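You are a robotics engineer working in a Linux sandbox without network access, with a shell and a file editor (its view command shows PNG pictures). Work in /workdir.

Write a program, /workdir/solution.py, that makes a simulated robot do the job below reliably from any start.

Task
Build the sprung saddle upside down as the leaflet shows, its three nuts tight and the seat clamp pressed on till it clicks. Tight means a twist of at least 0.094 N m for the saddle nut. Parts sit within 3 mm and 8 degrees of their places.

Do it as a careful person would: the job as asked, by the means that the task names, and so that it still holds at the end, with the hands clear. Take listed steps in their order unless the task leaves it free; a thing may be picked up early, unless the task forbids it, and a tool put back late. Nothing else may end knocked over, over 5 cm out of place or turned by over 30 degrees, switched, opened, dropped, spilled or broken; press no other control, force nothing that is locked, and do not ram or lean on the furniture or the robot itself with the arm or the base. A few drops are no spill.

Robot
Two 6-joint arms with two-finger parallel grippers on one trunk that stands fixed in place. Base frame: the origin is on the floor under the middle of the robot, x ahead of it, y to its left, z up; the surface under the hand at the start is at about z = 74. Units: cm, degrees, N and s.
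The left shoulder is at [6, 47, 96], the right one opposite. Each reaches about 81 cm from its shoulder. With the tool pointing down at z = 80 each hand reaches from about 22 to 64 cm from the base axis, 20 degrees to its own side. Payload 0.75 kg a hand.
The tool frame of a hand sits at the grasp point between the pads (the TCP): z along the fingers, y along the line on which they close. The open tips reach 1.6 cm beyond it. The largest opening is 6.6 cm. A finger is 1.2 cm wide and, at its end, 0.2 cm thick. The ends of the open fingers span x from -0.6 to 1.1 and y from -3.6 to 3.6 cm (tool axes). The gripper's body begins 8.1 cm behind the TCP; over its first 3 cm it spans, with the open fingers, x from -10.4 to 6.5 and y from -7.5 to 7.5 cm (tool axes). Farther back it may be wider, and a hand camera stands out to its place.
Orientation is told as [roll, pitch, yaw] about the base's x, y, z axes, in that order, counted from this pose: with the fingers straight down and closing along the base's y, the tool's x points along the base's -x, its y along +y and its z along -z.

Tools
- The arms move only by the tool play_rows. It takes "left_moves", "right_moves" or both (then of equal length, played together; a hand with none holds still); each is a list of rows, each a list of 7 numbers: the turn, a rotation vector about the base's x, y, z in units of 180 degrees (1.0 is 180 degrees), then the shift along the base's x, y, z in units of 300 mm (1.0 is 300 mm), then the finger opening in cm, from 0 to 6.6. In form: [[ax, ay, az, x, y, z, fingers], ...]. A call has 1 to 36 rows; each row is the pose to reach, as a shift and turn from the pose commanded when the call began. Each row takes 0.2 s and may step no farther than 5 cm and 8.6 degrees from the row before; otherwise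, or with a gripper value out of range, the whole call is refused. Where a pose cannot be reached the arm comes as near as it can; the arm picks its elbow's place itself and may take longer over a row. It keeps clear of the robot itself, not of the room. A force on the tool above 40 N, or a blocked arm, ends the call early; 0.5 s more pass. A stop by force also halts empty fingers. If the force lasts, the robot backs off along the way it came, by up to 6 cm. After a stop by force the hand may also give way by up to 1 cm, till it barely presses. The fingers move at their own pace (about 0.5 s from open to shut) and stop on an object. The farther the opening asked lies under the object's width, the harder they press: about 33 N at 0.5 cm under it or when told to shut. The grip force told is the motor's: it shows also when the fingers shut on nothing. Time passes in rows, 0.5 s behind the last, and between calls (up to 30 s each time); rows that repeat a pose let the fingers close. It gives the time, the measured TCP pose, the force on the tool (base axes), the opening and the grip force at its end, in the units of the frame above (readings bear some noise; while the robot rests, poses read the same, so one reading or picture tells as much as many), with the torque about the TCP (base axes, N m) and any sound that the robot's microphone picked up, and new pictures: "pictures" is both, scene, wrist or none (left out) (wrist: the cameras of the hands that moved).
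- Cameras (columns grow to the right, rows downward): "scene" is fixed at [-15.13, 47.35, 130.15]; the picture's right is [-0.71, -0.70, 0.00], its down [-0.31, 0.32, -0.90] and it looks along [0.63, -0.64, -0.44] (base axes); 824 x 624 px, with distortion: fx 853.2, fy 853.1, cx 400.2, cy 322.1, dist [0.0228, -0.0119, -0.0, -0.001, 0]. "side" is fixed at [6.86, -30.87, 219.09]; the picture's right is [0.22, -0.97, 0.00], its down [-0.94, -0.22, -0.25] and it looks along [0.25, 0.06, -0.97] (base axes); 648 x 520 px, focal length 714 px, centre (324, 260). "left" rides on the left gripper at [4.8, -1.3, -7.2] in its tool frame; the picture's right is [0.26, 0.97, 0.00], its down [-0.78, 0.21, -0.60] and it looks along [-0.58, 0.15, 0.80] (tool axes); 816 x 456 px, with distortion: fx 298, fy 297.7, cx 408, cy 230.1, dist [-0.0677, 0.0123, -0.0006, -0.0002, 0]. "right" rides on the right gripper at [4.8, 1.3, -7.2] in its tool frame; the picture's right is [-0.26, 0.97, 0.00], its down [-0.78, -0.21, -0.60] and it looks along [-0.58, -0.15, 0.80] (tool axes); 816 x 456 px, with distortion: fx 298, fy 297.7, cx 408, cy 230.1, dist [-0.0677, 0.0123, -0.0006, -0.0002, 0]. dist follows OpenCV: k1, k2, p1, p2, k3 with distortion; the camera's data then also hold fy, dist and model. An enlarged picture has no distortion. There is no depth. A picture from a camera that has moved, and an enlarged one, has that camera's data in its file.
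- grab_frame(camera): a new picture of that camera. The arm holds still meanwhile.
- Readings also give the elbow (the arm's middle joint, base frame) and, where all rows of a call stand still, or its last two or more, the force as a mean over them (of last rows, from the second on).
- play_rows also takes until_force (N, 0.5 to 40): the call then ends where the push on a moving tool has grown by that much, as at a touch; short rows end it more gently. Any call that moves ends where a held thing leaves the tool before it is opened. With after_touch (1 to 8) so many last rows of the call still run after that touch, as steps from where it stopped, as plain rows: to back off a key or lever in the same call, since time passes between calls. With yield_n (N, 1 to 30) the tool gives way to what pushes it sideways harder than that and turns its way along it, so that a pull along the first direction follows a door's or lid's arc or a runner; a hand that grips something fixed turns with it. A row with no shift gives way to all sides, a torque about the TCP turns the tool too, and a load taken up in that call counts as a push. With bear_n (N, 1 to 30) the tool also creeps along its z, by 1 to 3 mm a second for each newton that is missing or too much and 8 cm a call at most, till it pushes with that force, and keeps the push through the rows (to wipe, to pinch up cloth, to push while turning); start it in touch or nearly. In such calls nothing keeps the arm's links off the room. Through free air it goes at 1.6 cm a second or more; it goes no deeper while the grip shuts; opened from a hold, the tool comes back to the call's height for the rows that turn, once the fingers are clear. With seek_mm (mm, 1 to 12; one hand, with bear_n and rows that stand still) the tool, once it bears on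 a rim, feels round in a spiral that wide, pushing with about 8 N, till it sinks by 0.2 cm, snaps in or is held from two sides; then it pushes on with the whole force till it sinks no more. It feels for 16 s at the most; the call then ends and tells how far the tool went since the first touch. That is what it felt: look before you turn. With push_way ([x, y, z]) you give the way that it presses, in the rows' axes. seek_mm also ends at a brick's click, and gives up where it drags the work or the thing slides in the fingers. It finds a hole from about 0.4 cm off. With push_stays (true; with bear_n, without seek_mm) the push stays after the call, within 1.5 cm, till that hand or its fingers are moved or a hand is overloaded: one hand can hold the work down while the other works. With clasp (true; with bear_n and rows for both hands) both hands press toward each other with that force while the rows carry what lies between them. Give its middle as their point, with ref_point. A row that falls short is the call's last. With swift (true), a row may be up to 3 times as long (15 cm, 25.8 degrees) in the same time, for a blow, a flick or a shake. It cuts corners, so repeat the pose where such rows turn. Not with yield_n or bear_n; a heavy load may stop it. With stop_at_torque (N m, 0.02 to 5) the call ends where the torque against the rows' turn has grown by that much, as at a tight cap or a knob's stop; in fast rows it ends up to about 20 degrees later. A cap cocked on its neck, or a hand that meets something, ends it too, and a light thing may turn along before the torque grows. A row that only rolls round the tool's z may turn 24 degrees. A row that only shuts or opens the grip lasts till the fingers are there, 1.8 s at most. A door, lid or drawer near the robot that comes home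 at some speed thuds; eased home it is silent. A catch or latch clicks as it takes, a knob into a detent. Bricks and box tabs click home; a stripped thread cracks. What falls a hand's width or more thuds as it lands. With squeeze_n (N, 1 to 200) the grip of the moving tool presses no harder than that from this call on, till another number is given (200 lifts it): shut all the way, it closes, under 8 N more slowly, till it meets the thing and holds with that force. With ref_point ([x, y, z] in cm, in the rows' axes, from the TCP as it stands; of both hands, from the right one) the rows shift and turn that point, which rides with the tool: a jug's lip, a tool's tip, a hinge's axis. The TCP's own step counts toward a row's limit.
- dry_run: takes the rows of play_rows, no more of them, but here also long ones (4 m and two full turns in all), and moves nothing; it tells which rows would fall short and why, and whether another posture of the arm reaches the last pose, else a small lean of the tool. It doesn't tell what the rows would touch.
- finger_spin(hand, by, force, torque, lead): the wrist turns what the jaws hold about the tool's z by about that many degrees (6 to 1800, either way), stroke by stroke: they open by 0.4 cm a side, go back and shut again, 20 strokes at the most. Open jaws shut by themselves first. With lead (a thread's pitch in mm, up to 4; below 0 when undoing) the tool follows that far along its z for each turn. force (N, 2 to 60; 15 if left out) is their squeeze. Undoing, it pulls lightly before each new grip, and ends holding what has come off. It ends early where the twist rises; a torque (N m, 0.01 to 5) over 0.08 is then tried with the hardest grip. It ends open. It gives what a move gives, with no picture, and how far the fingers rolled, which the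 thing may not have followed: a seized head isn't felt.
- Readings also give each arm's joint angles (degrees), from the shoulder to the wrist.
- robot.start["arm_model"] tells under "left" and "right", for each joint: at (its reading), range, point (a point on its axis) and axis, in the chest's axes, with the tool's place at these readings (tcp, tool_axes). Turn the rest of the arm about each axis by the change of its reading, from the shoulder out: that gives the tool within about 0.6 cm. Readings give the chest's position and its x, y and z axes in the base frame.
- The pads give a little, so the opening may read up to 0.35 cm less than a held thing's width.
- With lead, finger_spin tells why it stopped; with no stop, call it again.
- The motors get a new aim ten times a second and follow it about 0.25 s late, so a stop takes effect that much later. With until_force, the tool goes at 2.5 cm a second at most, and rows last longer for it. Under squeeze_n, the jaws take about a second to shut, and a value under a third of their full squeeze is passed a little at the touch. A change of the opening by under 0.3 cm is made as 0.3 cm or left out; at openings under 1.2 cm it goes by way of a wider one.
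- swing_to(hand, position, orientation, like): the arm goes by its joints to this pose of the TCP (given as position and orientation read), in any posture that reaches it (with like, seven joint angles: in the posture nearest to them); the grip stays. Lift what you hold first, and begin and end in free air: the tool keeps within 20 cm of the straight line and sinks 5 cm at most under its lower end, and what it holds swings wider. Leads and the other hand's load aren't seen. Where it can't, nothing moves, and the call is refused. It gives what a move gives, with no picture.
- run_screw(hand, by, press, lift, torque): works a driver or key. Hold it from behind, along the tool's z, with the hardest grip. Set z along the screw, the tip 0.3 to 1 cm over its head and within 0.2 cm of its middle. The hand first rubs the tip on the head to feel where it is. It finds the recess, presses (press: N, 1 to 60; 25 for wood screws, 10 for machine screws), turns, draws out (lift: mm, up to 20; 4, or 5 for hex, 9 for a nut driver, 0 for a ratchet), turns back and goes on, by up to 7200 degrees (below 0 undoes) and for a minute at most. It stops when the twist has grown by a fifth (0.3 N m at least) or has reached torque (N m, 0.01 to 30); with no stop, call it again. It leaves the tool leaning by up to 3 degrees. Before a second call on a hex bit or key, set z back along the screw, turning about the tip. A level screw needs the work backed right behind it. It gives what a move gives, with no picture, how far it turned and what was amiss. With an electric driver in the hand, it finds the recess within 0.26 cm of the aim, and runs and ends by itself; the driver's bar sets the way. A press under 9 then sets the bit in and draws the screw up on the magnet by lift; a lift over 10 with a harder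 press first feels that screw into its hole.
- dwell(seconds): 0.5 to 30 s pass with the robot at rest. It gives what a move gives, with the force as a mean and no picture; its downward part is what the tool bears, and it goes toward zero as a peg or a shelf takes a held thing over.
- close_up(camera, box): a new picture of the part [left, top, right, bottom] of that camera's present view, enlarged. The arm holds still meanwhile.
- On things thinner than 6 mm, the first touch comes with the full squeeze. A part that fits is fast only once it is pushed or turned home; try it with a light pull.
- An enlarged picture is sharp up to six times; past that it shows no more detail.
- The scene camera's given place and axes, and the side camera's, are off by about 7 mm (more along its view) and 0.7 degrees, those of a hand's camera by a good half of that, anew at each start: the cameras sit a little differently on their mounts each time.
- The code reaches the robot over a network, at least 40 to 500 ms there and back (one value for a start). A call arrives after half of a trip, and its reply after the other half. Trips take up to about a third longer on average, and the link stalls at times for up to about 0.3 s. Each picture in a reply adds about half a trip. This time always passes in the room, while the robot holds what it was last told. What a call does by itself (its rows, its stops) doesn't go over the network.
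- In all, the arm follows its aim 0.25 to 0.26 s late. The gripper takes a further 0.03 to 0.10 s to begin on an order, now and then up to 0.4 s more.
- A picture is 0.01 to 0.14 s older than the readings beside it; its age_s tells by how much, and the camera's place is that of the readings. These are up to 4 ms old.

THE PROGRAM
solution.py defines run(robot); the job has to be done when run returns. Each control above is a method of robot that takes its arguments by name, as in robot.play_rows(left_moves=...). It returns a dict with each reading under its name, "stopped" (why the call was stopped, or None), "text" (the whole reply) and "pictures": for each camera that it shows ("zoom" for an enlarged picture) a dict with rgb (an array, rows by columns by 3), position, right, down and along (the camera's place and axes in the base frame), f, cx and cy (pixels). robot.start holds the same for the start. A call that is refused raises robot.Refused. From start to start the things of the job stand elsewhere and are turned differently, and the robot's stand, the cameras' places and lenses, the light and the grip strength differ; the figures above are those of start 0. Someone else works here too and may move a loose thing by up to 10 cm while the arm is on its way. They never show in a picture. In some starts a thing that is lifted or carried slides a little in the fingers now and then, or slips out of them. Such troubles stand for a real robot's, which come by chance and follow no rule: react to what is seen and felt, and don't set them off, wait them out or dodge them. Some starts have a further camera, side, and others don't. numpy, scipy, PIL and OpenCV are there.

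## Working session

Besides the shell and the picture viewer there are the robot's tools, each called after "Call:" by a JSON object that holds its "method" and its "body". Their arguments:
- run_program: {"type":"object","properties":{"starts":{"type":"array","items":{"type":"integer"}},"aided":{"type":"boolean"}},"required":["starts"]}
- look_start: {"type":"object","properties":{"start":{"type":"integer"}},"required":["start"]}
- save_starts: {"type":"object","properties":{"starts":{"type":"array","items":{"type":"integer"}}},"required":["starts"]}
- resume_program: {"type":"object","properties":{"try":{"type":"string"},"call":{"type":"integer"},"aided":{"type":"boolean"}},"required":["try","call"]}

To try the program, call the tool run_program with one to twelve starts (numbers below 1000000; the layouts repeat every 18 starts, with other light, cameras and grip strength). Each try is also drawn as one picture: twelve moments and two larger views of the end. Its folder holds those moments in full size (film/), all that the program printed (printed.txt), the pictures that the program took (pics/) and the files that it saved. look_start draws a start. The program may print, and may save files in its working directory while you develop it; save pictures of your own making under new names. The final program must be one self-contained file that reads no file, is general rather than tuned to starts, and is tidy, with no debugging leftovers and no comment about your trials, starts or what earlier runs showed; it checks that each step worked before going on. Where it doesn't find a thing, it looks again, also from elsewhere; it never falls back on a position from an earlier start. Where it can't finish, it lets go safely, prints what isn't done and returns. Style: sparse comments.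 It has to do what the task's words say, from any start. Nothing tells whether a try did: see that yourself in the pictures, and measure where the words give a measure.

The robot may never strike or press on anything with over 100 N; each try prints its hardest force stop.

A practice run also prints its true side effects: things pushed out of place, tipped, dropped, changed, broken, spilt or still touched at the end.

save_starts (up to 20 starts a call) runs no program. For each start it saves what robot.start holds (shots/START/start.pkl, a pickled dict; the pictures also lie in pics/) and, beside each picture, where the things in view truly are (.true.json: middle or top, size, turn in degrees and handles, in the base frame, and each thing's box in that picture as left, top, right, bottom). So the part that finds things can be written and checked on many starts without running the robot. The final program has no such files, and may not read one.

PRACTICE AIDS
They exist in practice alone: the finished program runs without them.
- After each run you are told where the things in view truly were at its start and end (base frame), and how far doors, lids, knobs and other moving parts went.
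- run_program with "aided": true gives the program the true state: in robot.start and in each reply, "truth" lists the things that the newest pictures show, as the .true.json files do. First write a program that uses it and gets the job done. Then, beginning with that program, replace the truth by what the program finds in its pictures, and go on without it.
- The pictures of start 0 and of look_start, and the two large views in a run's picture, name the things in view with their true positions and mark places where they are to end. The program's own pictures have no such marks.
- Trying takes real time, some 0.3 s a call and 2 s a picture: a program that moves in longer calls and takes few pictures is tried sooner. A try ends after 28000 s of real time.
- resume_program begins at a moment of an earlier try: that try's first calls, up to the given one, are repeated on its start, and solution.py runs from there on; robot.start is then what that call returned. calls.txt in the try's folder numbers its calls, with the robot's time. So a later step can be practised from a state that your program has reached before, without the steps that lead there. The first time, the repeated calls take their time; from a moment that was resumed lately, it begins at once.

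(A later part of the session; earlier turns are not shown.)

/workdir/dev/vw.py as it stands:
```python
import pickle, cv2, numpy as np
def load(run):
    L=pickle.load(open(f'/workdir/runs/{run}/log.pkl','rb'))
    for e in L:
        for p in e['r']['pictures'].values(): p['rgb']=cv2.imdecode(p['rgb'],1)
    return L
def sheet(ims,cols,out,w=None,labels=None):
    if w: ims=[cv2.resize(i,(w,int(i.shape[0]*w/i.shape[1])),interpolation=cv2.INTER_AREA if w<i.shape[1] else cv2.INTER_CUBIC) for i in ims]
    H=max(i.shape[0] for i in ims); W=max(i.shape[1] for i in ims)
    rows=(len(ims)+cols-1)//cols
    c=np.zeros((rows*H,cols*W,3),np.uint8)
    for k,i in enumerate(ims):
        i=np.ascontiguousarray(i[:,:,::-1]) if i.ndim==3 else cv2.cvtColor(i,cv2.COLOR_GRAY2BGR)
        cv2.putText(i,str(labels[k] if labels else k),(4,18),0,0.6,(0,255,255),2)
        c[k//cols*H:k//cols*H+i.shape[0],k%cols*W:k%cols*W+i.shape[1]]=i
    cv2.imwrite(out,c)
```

```bash
cd /workdir; cat dev/x1.py dev/k1.py dev/lib.py; cat solution.py
```

```text
from lib import *
UPPER,FORE,HAND,BEND=30.58,30.0,19.98,78.77*DEG
LOW=np.array([-175,-104,14,-175,-105,-175])*DEG; HIGH=np.array([175,70,178,175,126,175])*DEG
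TOOL=np.array([[0,0,1.],[0,1,0],[-1,0,0]])
def rot(k,a):
    c,s=np.cos(a),np.sin(a); R=np.eye(3); i,j=(k+1)%3,(k+2)%3; R[i,i]=R[j,j]=c; R[j,i]=s; R[i,j]=-s; return R
def rpy(r,p,y): return Rotation.from_euler('xyz',[r,p,y],degrees=True).as_matrix()@np.diag([-1.,1,-1])
def torpy(R): return Rotation.from_matrix(R@np.diag([-1.,1,-1])).as_euler('xyz',degrees=True)
def fk(base,q):
    A=rot(2,q[0]); B=A@rot(1,q[1]-BEND); C=A@rot(1,q[1]+q[2]-np.pi/2); D=C@rot(0,q[3])@rot(1,q[4])@rot(0,q[5])
    return base@pose(UPPER*B[:,0]+FORE*C[:,0]+HAND*D[:,0],D@TOOL)
def ik(base,T):
    T=inv(base)@T; w=T[:3,3]-HAND*T[:3,2]; a=np.arctan2(w[1],w[0]); r=np.hypot(w[0],w[1]); d=np.hypot(r,w[2])
    if d>UPPER+FORE: return None
    e1=np.arctan2(w[2],r)+np.arccos((UPPER**2+d*d-FORE**2)/(2*UPPER*d)); e2=np.arctan2(w[2],r)-np.arccos((FORE**2+d*d-UPPER**2)/(2*FORE*d))
    M=(rot(2,a)@rot(1,-e2)).T@T[:3,:3]@TOOL.T
    q=np.array([a,BEND-e1,np.pi/2-e2-(BEND-e1),np.arctan2(M[1,0],-M[2,0]),np.arccos(M[0,0]),np.arctan2(M[0,1],M[0,2])])
    return q if (q>LOW+.05).all() and (q<HIGH-.05).all() else None
def base_of(r,h): return pose(r['chest position'],np.array(r['chest axes']).T)@pose((6,47 if h=='left' else -47,-.02))
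def jr(h,r):
    q=np.array(r[h+'_joint angles'])[[0,1,3,4,5,6]]*DEG
    if h=='left': q[[0,3,5]]*=-1
    return q
def tool(r,h): return pose(r[h+'_position'],rpy(*r[h+'_orientation']))
class Xp:
    def __init__(s,robot):
        s.r=robot; s.last=robot.start; s.log=[]; s.base={h:base_of(s.last,h) for h in('left','right')}; s.aim={}; s.o={'left':6.6,'right':6.6}
        s.keep('start',robot.start)
        for h in s.base: s.reset(h)
    def reset(s,h):
        q=jr(h,s.last); T=fk(s.base[h],q); s.aim[h]=q
        s.keep('swing',s.r.swing_to(hand=h,position=T[:3,3].tolist(),orientation=torpy(T[:3,:3]).tolist()),hand=h)
    def keep(s,tag,r,**k):
        d={a:b for a,b in r.items() if a!='pictures'}
        d['pictures']={c:dict(p,rgb=cv2.imencode('.png',p['rgb'])[1]) for c,p in (r.get('pictures') or {}).items()}
        if 'left_position' in r: s.last={a:b for a,b in r.items() if a!='pictures'}
        s.log.append(dict(tag=tag,r=d,aim=dict(s.aim),o=dict(s.o),last=s.last,**k))
    def save(s): pickle.dump(s.log,open('log.pkl','wb'))
    def rows(s,h,qs,o=None,tag='move',**kw):
        o=s.o[h] if o is None else o; T0=fk(s.base[h],s.aim[h]); rows=[]
        for q in qs:
            T=fk(s.base[h],q); rows.append([*map(float,turn_vector(T[:3,:3]@T0[:3,:3].T)/np.pi),*map(float,(T[:3,3]-T0[:3,3])/30),o])
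        r=s.r.play_rows(**{h+'_moves':rows},**kw); s.aim[h]=qs[-1]; s.o[h]=o; s.keep(tag,r,hand=h,qs=qs); return r
    def go(s,h,q,o=None,hold=1,**kw):
        q0=s.aim[h]; path=[fk(s.base[h],q0+(q-q0)*u) for u in np.linspace(0,1,21)]
        n=int(np.ceil(20*max(max(norm(a[:3,3]-b[:3,3])/4,norm(turn_vector(a[:3,:3]@b[:3,:3].T))/DEG/8) for a,b in zip(path,path[1:]))))or 1
        qs=[q0+(q-q0)*(i+1)/n for i in range(n)]+[q]*hold
        while len(qs)>36: s.rows(h,qs[:30],o,tag='part'); qs=qs[30:]
        return s.rows(h,qs,o,**kw)
    def pic(s,cam,tag=''):
        r=s.r.grab_frame(camera=cam); s.keep(tag,r,hand=cam); return r['pictures'][cam]
    def zoom(s,cam,box,tag=''):
        r=s.r.close_up(camera=cam,box=[int(b) for b in box]); s.keep(tag,r,hand=cam); return r['pictures']['zoom']
MOUNT={'left':pose((4.82,-1.25,-7.25),np.array([[.256,-.7756,-.577],[.9667,.2056,.1527],[0,-.5968,.8024]])),'right':pose((4.82,1.25,-7.25),np.array([[-.256,-.7756,-.577],[.9667,-.2056,-.1527],[0,-.5968,.8024]]))}
from x1 import *
from scipy.optimize import least_squares
p,out=pickle.load(open('/tmp/geo5.pkl','rb'))
BOARD={1:(39.5,-17,0),3:(44.5,-7,0),5:(44.5,-22,0),13:(44.5,-12,0)}
def readq(r,h,base):
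    q0=jr(h,r); T=tool(r,h)
    f=lambda q:np.r_[(q-q0)/(.03*DEG),twist_between(fk(base,q),T,T[:3,3])/np.r_[[.03*DEG]*3,[.004]*3]]
    return least_squares(f,q0).x
def torque(q):
    A=rot(2,q[0]); B=A@rot(1,q[1]-BEND); C=A@rot(1,q[1]+q[2]-np.pi/2); E=C@rot(0,q[3]); D=E@rot(1,q[4])@rot(0,q[5])
    el=UPPER*B[:,0]; wr=el+FORE*C[:,0]; mass=[(.8,el*.7),(.74,el+C[:,0]*18.7),(.95,wr+D@[9,0,-.5])]
    J=[(Z,0*Z,0),(A[:,1],0*Z,0),(A[:,1],el,1),(C[:,0],wr,2),(E[:,1],wr,2),(D[:,0],wr,2)]
    return np.array([sum(np.cross(c-o,-Z*m*.098)@a for m,c in mass[k:]) for a,o,k in J])
if __name__=='__main__':
  for n in BOARD:
    for h in('left','right'):
        O=[o for o in out if o['n']==n and o['h']==h]; base=base_of(O[0]['last'],h)
        Q=[readq(o['last'],h,base) for o in O]; TT=[pose(BOARD[n])@inv(o['place'])@o['cam']@inv(o['mount']) for o in O]
        print(n,h,len(O))
        def run(name,model,sd):
            sd=np.array(sd)
            def f(x): return np.r_[np.concatenate([twist_between(model(x,q,o),T,T[:3,3])/np.r_[[.1*DEG]*3,[.05]*3] for q,T,o in zip(Q,TT,O)]),x/sd]
            s=least_squares(f,np.zeros(len(sd))); r=s.fun[:-len(sd)].reshape(-1,6)*np.r_[[.1]*3,[.05]*3]
            print('  ',name,r.std(0).round(2),'|',np.where(sd<.2,s.x/DEG,s.x).round(1))
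        N=lambda x:nudged(np.eye(4),x,np.zeros(3))
        run('none',lambda x,q,o:fk(base,q),[1])
        run('off',lambda x,q,o:fk(base,q+x[:6]),[.05]*6)
        run('off+tool',lambda x,q,o:fk(base,q+x[:6])@N(x[6:12]),[.05]*6+[.01]*3+[.3]*3)
        run('off+tool+base',lambda x,q,o:fk(base@N(x[12:18]),q+x[:6])@N(x[6:12]),[.05]*6+[.01]*3+[.3]*3+[.02]*3+[1]*3)
        run('off+tool+sag',lambda x,q,o:fk(base,q+x[:6]+x[12:18]*torque(q))@N(x[6:12]),[.05]*6+[.01]*3+[.3]*3+[.02]*6)
import glob,os,json,pickle,sys
os.environ.setdefault('OPENBLAS_NUM_THREADS','1')
for _f in sorted(glob.glob('/workdir/src/*.py')): exec(compile(open(_f).read(),_f,'exec'))
sys.path.insert(0,'/workdir/dev')
from vw import load,sheet
np.set_printoptions(precision=2,suppress=True,linewidth=200)
def draw(v,things,im=None,col=(0,255,0),k=1):
    if im is None:
        im=v.rgb.copy() if k==1 else cv2.resize(v.rgb,None,fx=k,fy=k,interpolation=cv2.INTER_CUBIC)
    P,T,W=v.outline(things)
    for p in v.pixel(P): cv2.circle(im,tuple(int(round(16*((a+.5)*k-.5))) for a in p),12,col,-1,cv2.LINE_AA,4)
    return im
def top(v,z,x0,x1,y0,y1,res,T=None):
    xs=np.arange(x1,x0,-res); ys=np.arange(y1,y0,-res)
    G=np.stack([*np.meshgrid(xs,ys,indexing='ij'),np.full((len(xs),len(ys)),z)],-1)
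    if T is not None: G=carry(T,G)
    g=v.pixel(G).astype(np.float32)
    return cv2.remap(v.rgb,g[...,0],g[...,1],cv2.INTER_CUBIC)
def pic(run,n,cam):
    b=f'/workdir/runs/{run}/pics/{n:03d}_{cam}'; p=json.load(open(b+'.json')); p['rgb']=cv2.imread(b+'.png')[:,:,::-1].copy(); return p
import sys; sys.path.insert(0,'/workdir/dev')
from x1 import *
def run(robot):
    x=Xp(robot); T={}; rng=np.random.default_rng(1)
    for t in robot.start['truth']: T.setdefault(t['name'],[]).append(np.array(t['centre']))
    B=T['saddle board'][0]; home={h:x.aim[h] for h in x.aim}
    park={'left':ik(x.base['left'],pose((28,42,104),rpy(0,0,0))),'right':ik(x.base['right'],pose((28,-50,104),rpy(0,0,0)))}
    def views(h,C,dist,n,tag,z):
        out=[]; cam=MOUNT[h][:3,3]; look=unit(np.array([1.5,0,2.])-cam)
        for k in range(3000):
            R=rpy(0,0,rng.uniform(-180,180)); R=turn(np.r_[rng.normal(0,.3,2),0])@R
            P=pose(C-R@(cam+look*dist*rng.uniform(.9,1.1)),R); q=ik(x.base[h],P)
            if q is None or q[4]<.4 or abs(q[3])>1.2: continue
            G=carry(P,[[0,3.6,1.6],[0,-3.6,1.6],[-10.4,7.5,-8],[-10.4,-7.5,-8],[6.5,7.5,-8],[6.5,-7.5,-8],[10,0,-8]])
            near=(abs(G[:,0]-B[0])<18)&(abs(G[:,1]-B[1]-1)<16)
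            if (G[:,2]<np.where(near,90,83)).any() or (G[:,0]>B[0]+19).any() or (G[:,0]<20).any(): continue
            out.append((q,R@look))
        if not out: return
        pick=[0]
        while len(pick)<min(n,len(out)): pick.append(int(np.argmax([min(norm(o[1]-out[j][1])+.15*abs(o[0][5]-out[j][0][5]) for j in pick) for o in out])))
        qs=sorted([out[j][0] for j in pick],key=lambda q:q[5]*(1 if x.aim[h][5]<0 else -1))
        up=np.array([0,-.25,0,0,0,0]); x.go(h,x.aim[h]+up); x.go(h,qs[0]+up)
        for q in qs:
            x.go(h,(q+x.aim[h])/2+up*.5); x.go(h,q,hold=2); v=View(x.pic(h,tag))
            if z:
                u=v.pixel(C); w=v.size/z/2; u=np.clip(u,w,v.size-w); x.zoom(h,[*(u-w),*(u+w)],tag+'z')
    x.go('left',park['left'])
    for h in('right','left'):
        if h=='left': x.go('right',x.aim['right']+[0,-.3,0,0,0,0]); x.go('right',park['right'])
        x.go(h,ik(x.base[h],pose((B[0]-6,B[1]+(22 if h=='left' else -16),95),rpy(0,0,0))))
        for o in(0,1,2,3.3,5,6.6): x.go(h,x.aim[h],o,hold=4); x.pic(h,'open')
        views(h,B+[-1,1,3],24,10,'saddle',0)
        if h=='right':
            views(h,T['rail frame'][0],21,7,'frame',1.6); views(h,T['seat clamp'][0],17,6,'clamp',3.5)
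        else:
            views(h,B+[-7,24,0],19,4,'nuts',2)
            for name in('coil spring','nose spacer'):
                if name in T: views(h,T[name][0],17,3,name,3.5)
        x.save()
```

View /workdir/start0/pics/000_scene.png

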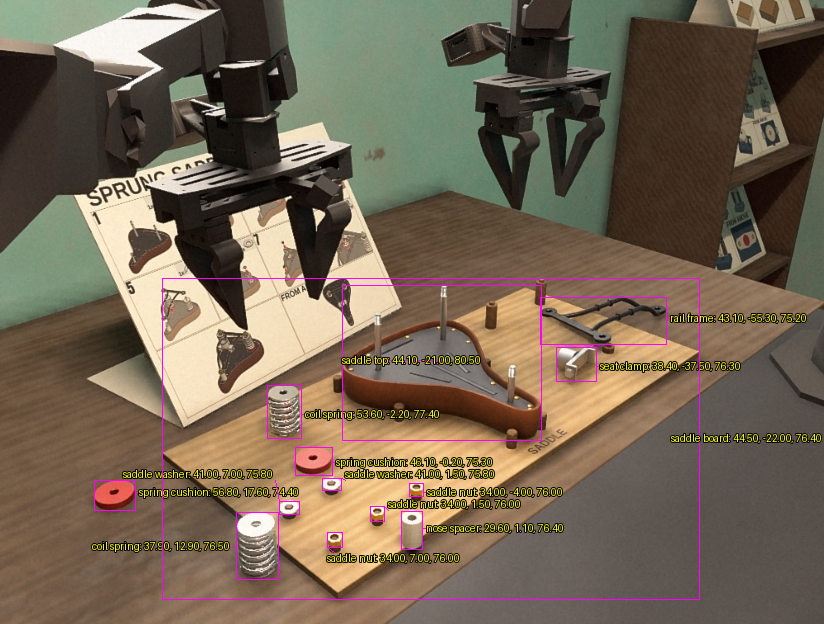

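View /workdir/start0/pics/000_side.png

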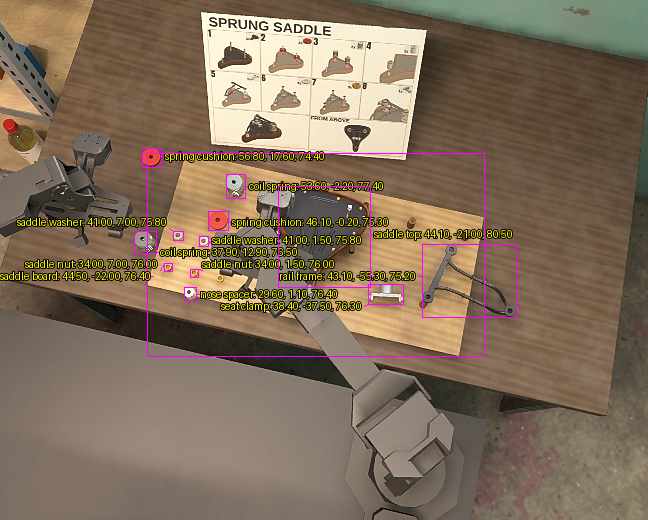

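```bash
cd /workdir; cat dev/vw.py dev/p2.py dev/p3.py dev/h1.py dev/f5.py dev/k2.py dev/k3.py; python -c "
import json,glob
for n in range(18):
    seen={}
    for f in glob.glob(f'shots/{n}/pics/*.true.json'):
        d=json.load(open(f))
        if n==0 and 'scene' in f: print(json.dumps(d)[:900])
"; ls /tmp/*.pkl
```

```text
import pickle, cv2, numpy as np
def load(run):
    L=pickle.load(open(f'/workdir/runs/{run}/log.pkl','rb'))
    for e in L:
        for p in e['r']['pictures'].values(): p['rgb']=cv2.imdecode(p['rgb'],1)
    return L
def sheet(ims,cols,out,w=None,labels=None):
    if w: ims=[cv2.resize(i,(w,int(i.shape[0]*w/i.shape[1])),interpolation=cv2.INTER_AREA if w<i.shape[1] else cv2.INTER_CUBIC) for i in ims]
    H=max(i.shape[0] for i in ims); W=max(i.shape[1] for i in ims)
    rows=(len(ims)+cols-1)//cols
    c=np.zeros((rows*H,cols*W,3),np.uint8)
    for k,i in enumerate(ims):
        i=np.ascontiguousarray(i[:,:,::-1]) if i.ndim==3 else cv2.cvtColor(i,cv2.COLOR_GRAY2BGR)
        cv2.putText(i,str(labels[k] if labels else k),(4,18),0,0.6,(0,255,255),2)
        c[k//cols*H:k//cols*H+i.shape[0],k%cols*W:k%cols*W+i.shape[1]]=i
    cv2.imwrite(out,c)
from ba import *
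from x1 import MOUNT
from scipy.interpolate import CubicSpline
PV=pickle.load(open('/tmp/pv.pkl','rb'))
def vs(tag,n):
    out=[]
    for p in PV:
        if p['tag']==tag and p['n']==n:
            v=View(p['pic']); v.screens=fingers(6.6,p['tool']); out.append(v)
    return out
XS=np.array([0,-1.3,-2.6,-4,-5.5,-9.5,-10.7,-11.8,-13,-14.1,-15.1])
FD=dict(er=1.2,eh=.5,et=.5,nz=-2.8,bw=.55,bz0=0,bz1=.5,rr=.33,c1=-6.2,c2=-8.7,cr=.5,cw=.12)
FN=list(FD); F0=np.r_[list(FD.values()),[3.3,2.8,2.4,2.2,2.2,2.2,2.2,2,1.6,1.1,.6],[.25,.4,.5,.5,.5,.5,.4,-.2,-1.1,-1.9,-2.5]]
def frame(p):
    d=dict(zip(FN,p)); y,z=p[len(FN):].reshape(2,-1); s=Shape(.2)
    for c in((0,5.8,0),(0,-5.8,0),(-16,0,d['nz'])): s.rod(c,c+Z*d['et'],d['er'],d['eh'])
    s.box((-d['bw'],-4.8,d['bz0']),(d['bw'],4.8,d['bz1']),(1,1,0))
    for g in(1,-1):
        P=np.c_[XS,g*y,z]
        for a,b in zip(P,P[1:]): s.rod(a,b,d['rr'],rims=(0,0))
        for c in('c1','c2'): m=np.array([d[c],g*(y[4]+y[5])/2,(z[4]+z[5])/2]); s.rod(m-X*d['cw'],m+X*d['cw'],d['cr'],rims=(.5,.5))
    return [(s,np.eye(4))]
CD=dict(l=3,w=1,z0=1,z1=1.5,tr=1.45,ti=1.15,top=3.5,j0=2.65,j1=3,jw=1,jz=0,jc=.25,jt=.15,h0=3.1,h1=3.5,hz=.9,hr=.6)
CN=list(CD); C0=np.array(list(CD.values()),float)
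def clamp(p):
    d=dict(zip(CN,p)); s=Shape(.15); s.box((-d['l'],-d['w'],d['z0']),(d['l'],d['w'],d['z1'])).rod(Z*d['z1'],Z*d['top'],d['tr']).ring(Z*d['top'],Z,d['ti'])
    for g in(1,-1):
        s.prism([[g*x,-d['jw'],z] for x,z in((d['j1'],d['z0']),(d['j1'],d['jz']),(d['j1']-d['jt'],d['jz']),(d['j0'],d['jz']+d['jc']),(d['j0'],d['z0']))],Y*2*d['jw'],(1,1,.5))
        s.prism([[g*d['h0'],d['hr']*np.sin(a),d['hz']+d['hr']*np.cos(a)] for a in np.arange(6)*np.pi/3+HEX],X*g*(d['h1']-d['h0']),(.5,.5,.5))
    return [(s,np.eye(4))]
HEX=0
def multi(V,th,Ts,c,reaches):
    best=None
    for T in Ts:
        f=Fit(V,[(s,T) for s,_ in th],c,stiffness(10,1),reaches)
        if best is None or f.score>best[0]: best=(f.score,f.move@T)
    return best
if __name__=='__main__':
    V=[];G=[];pl=[]
    for n,c,yaw,tilt in((1,(39.5,-46.4,75.3),128,12),(3,(41.2,-35.9,75.4),-118,13),(5,(45,-56.3,74.9),-11,7),(13,(46.9,-38.7,75.8),85,10)):
        c=np.array(c); Ts=[pose(c)@spin(Z,yaw+90)@spin(Y,tilt*np.cos(a))@spin(X,tilt*np.sin(a))@pose((8,0,.9)) for a in(0,.4,-.4)]
        sc,T=multi(vs('frame',n),frame(F0),Ts,c,(10,6,4)); print(n,sc,carry(T,[-8,0,-.9]))
        for v in vs('framez',n): V.append(v); G.append(len(pl)); pl.append(T)
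    anchor=list(pl)
    p,sd=ba(frame,F0,np.full(len(F0),.3),V,pl,reaches=(14,12,10,8,6,4,3,3),groups=G,pose_sd=(1,.3))
    print({n:round(float(b),2) for n,b in zip(FN,p)},p[len(FN):].reshape(2,-1))
    ims=[draw(V[i],[(s,pl[i]) for s,T in frame(p)]) for i in(0,9,22,24)]
    V=[];G=[];pl=[]
    for n,c,yaw,tilt in((1,(29.5,-29.5,76.6),-90,0),(3,(32.1,-20.6,76.3),29,90),(5,(30.6,-37.6,76.4),-134,73),(13,(34.5,-24.5,76.6),-90,0)):
        c=np.array(c); Ts=[pose(c)@spin(Z,yaw)@spin(X,tilt*a)@pose((0,0,-1.75)) for a in(1,-1)]
        sc,T=multi(vs('clamp',n),clamp(C0),Ts,c,(6,4,3)); print(n,sc,carry(T,[0,0,1.75]),T[:3,2])
        for v in vs('clampz',n): V.append(v); G.append(len(pl)); pl.append(T)
    for HEX in(0,np.pi/6):
        pl2=list(pl); p,sd=ba(clamp,C0,np.full(len(C0),.1)*np.where(np.isin(CN,['top','tr']),.01,1),V,pl2,reaches=(14,12,10,8,6,4,3,3),groups=G,pose_sd=(1,.3))
        print({n:round(float(b),2) for n,b in zip(CN,p)})
        ims+=[np.hstack([draw(V[j],[(s,pl2[j]) for s,T in clamp(p)])[:,204:612] for j in i]) for i in((2,7),(12,15))]
    sheet(ims,2,'/tmp/a.png')
from p2 import *
BOARD={1:(39.5,-17,0),3:(44.5,-7,0),5:(44.5,-22,0),13:(44.5,-12,0)}
def spring(p):
    s=Shape(.15).rod(Z*0,Z*p[3],p[0],p[1],flank=0).rod(Z*(5-p[3]),Z*5,p[0],p[1],flank=0).rod(Z*.3,Z*4.7,p[2],rims=(0,0),flank=.5); return [(s,np.eye(4))]
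def spacer(p): return [(Shape(.12).rod(Z*0,Z*3,p[0],p[1]),np.eye(4))]
ims=[]
for name,f,p0,h,cases in(('coil spring',spring,[1.72,.5,1.78,.2],2.5,((3,(55.3,33.3,76.5),0,0),(5,(58.4,15.5,75.7),1,90),(13,(47.9,16.2,77.4),0,0))),('nose spacer',spacer,[1,.5],1.5,((3,(27.5,19.1,75),-90,90),(5,(28,-4.4,75),-88,90),(13,(41,6,76.4),0,0)))):
    V=[];G=[];pl=[]
    for n,c,yaw,tilt in cases:
        c=np.array(c); Ts=[pose(c)@spin(Z,yaw+a)@spin(X,tilt)@pose((0,0,-h)) for a in(0,90)]
        sc,T=multi(vs(name,n),f(p0),Ts,c,(6,4,3)); print(n,sc,carry(T,[0,0,h]),T[:3,2])
        for v in vs(name+'z',n): V.append(v); G.append(len(pl)); pl.append(T)
    p,sd=ba(f,p0,np.full(len(p0),.1),V,pl,reaches=(14,10,8,6,4,3,3,3),groups=G,pose_sd=(.3,.03)); print(p)
    ims+=[np.hstack([draw(V[j],[(s,pl[j]) for s,T in f(p)])[:,204:612] for j in i]) for i in((4,6),)]
def small(p):
    s=Shape(.1)
    for y in(23.5,29): s.rod((-3.5,y,75.7),(-3.5,y,75.9),p[0],p[1],flank=0).rod((-3.5,y,74.9),(-3.5,y,75.7),p[2],rims=(1,0))
    for y in(18,23.5,29): s.prism([[-10.5+p[3]*np.cos(a),y+p[3]*np.sin(a),75.7] for a in np.arange(6)*np.pi/3],Z*p[6],(.5,1,.5)).ring(np.array([-10.5,y,75.7+p[6]]),Z,p[4]).rod((-10.5,y,74.9),(-10.5,y,75.7),p[5],rims=(1,0))
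    return [(s,np.eye(4))]
def pegs(p):
    s=Shape(.15)
    for x,y,z in((p[0],p[1],p[2]),(p[0],p[3],p[2]),(p[4],p[5],p[6])): s.rod((x,y,74.9),(x,y,z),p[7]).rod((x,y,z),(x,y,z+p[9]),p[8])
    return [(s,np.eye(4))]
for tag,f,p0,sd0 in(('nutsz',small,[1,.47,.7,.75,.4,.55,.62],.1),('framez',pegs,[9.9,-17.2,78.5,-28.8,-6.1,-23,75.7,.8,.35,.4],.3)):
    V=[];pl=[]
    for n in BOARD:
        for v in vs(tag,n): V.append(v); pl.append(pose(BOARD[n]))
    p,sd=ba(f,p0,np.full(len(p0),sd0),V,pl,reaches=(10,8,6,4,3,3),pose_sd=(.003,.003) if tag=='framez' else (.1,.03)); print(p)
    ims+=[draw(V[j],[(s,pl[j]) for s,T in f(p)]) for j in(0,5)]
sheet(ims,2,'/tmp/a.png')
from x1 import *
ims=[]
for n,box in((7,(250,0,620,300)),(16,(60,40,430,340)),(11,(230,0,600,300)),(4,(300,0,670,300))):
    r=pickle.load(open(f'/workdir/shots/{n}/start.pkl','rb')); v=View(r['pictures']['scene']); k=2.4
    im=cv2.resize((255*(v.rgb/255.)**.6).astype(np.uint8),None,fx=k,fy=k,interpolation=cv2.INTER_CUBIC); s=Shape(.3)
    for sp in (((-3, 3), (-7.5, 7.5), (-8.1, -11.3)), ((-10.6, 0), (-2.6, 2.6), (-9.8, -16)),((2, 6.8), (-3, 3), (-6.3, -10)), ((-3.5, 3.5), (-3.5, 3.5), (-11, -23))): s.box([min(a) for a in sp],[max(a) for a in sp])
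    im=draw(v,[(s,tool(r,'left'))]+fingers(6.6,tool(r,'left')),im,k=k)
    sl=Shape(1).line([(18,-60,83.3),(18,60,83.3)]); im=draw(v,[(sl,np.eye(4))],im,k=k)
    ims.append(im[int(box[1]*k):int(box[3]*k),int(box[0]*k):int(box[2]*k)] if n!=4 else cv2.resize(im,None,fx=.45,fy=.45))
sheet(ims,2,'/tmp/a.png')
import f3
from f3 import *
old=pickle.load(open('/tmp/f3.pkl','rb'))
V=[];G=[];O=[];place=[]
for n in(1,3,5,13):
    L=load(f'006_start{n}')
    for k,h in enumerate(('left','right')):
        for e in L:
            if e['tag']=='open' and e['hand']==h:
                v=View(e['r']['pictures'][h]); v.T=inv(tool(e['last'],h))@v.T; V.append(v); G.append(len(place)); O.append(e['last'][h+'_opening'])
                v.tone=np.log(cv2.GaussianBlur(v.rgb.astype(np.float32),(0,0),.7)+12)*90
        place.append(old[2*n+k])
print(O[:12])
def build(p):
    F={s:finger(p,s) for s in(1,-1)}
    return lambda i:[(F[s],pose((0,s*O[i]/2,0))) for s in(1,-1)]
for k,x in dict(cr=.9,cl=2.4,gs=.025,cx=1.9,cz=-5.3).items(): P0[names.index(k)]=x
p,sd=ba(build,P0,SD,V,place,reaches=(30,25,20,15,12,10,8,8,6,6,4,4,3,3),groups=G,pose_sd=(.1,.1),anchor=[np.eye(4)]*8)
for n,a,b,c in zip(names,P0,p,sd): print(n,a,round(b,3),round(c,3))
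tw=np.array([twist_between(np.eye(4),place[i],V[6*i].eye) for i in range(8)]); tw[:,:3]/=DEG; print(tw)
pickle.dump((p,place),open('/tmp/f5.pkl','wb'))
idx=[0,2,5,18,20,22]
sheet([draw(V[i],[(s,place[G[i]]@T) for s,T in both(p,O[i])],(255*(V[i].rgb/255.)**.5).astype(np.uint8)) for i in idx],2,'/tmp/a.png')
from k1 import *
R={}
for n in BOARD:
    L=pickle.load(open(f'/workdir/runs/006_start{n}/log.pkl','rb'))
    for h in('left','right'):
        base=base_of(L[0]['r'],h); prev=None; rows=[]
        for e in L:
            if e.get('hand')==h and e['tag'] in('move','part','swing'):
                q=readq(e['r'],h,base)
                if prev is not None: rows.append((q,e['aim'][h],q-prev,torque(q),np.r_[e['r'][h+'_ft_force'],e['r'][h+'_wrist_torque']],len(e['qs'])))
                prev=q
        R[n,h]=rows
        Q,A,Dq,Tq=(np.array([r[i] for r in rows]) for i in range(4)); lag=(Q-A)/DEG; s=np.sign(Dq)
        print(n,h,len(rows))
        for j in range(6):
            ok=abs(Dq[:,j])>2*DEG
            F=np.c_[np.ones(len(Q)),Tq[:,j],s[:,j],s[:,j]*abs(Tq[:,j])][ok]
            c=np.linalg.solve(F.T@F+np.diag([1e-3,.03,0,.03]),F.T@lag[ok,j]); print('   ',j,ok.sum(),c.round(3),'res',(F@c-lag[ok,j]).std().round(3),'tau',Tq[:,j].min().round(1),Tq[:,j].max().round(1)) if n in(1,5) else None
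pickle.dump(R,open('/tmp/k2.pkl','wb'))
from k1 import *
R=pickle.load(open('/tmp/k2.pkl','rb'))
def jac(q):
    T=fk(np.eye(4),q); return np.array([twist_between(T,fk(np.eye(4),q+1e-5*e),T[:3,3])/1e-5 for e in np.eye(6)]).T
for (n,h),rows in R.items():
    Q,A,Dq,Tq=(np.array([r[i] for r in rows]) for i in range(4)); lag=(Q-A)/DEG; s=np.sign(Dq); ok=abs(Dq)>2*DEG
    Ji=np.array([np.linalg.inv(jac(a)) for a in A])
    def res(x): 
        P=x[6:].reshape(3,6); return (Ji@x[:6]/DEG+P[0]*Tq-s*(P[1]+P[2]*abs(Tq))-lag)
    sd=np.r_[[.02]*3,[1]*3,[.3]*6,[1]*6,[.1]*6]
    r=least_squares(lambda x:np.r_[res(x)[ok]/.1,x/sd],np.zeros(24),loss='soft_l1'); e=res(r.x)
    print(n,h,'d',r.x[:3]/DEG,r.x[3:6],'res',np.array([e[ok[:,j],j].std() for j in range(6)])); print(r.x[6:].reshape(3,6))
{"time_s": 0.0, "things": [{"name": "spring cushion", "centre": [56.8, 17.6, 74.4], "size": [4.0, 4.0, 0.8], "yaw": 20.0, "tilt": 0, "foot_top_z": [74.0, 74.8], "box": [94, 480, 135, 510]}, {"name": "coil spring", "centre": [37.9, 12.9, 76.5], "size": [3.6, 3.6, 5.0], "yaw": 81.0, "tilt": 0, "foot_top_z": [74.0, 79.0], "box": [236, 512, 278, 579]}, {"name": "saddle washer", "centre": [41.0, 7.0, 75.8], "size": [2.0, 2.0, 0.2], "yaw": -90.0, "tilt": 0, "foot_top_z": [75.7, 75.9], "box": [279, 501, 299, 514]}, {"name": "spring cushion", "centre": [46.1, -0.2, 75.3], "size": [4.0, 4.0, 0.8], "yaw": 178.0, "tilt": 0, "foot_top_z": [74.9, 75.7], "box": [295, 447, 332, 475]}, {"name": "coil spring", "centre": [53.6, -2.2, 77.4], "size": [3.6, 3.6, 5.0], "yaw": -112.0, "tilt": 0, "foot_top_z": [74.9, 79.9], "box": [267, 385, 301, 438]}, {"name": "saddle washer", "centre": [41.0, 1.5, 75.8], "si
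/tmp/f3.pkl
/tmp/f4.pkl
/tmp/f5.pkl
/tmp/geo1.pkl
/tmp/geo2.pkl
/tmp/geo4.pkl
/tmp/geo5.pkl
/tmp/k2.pkl
/tmp/pv.pkl
```

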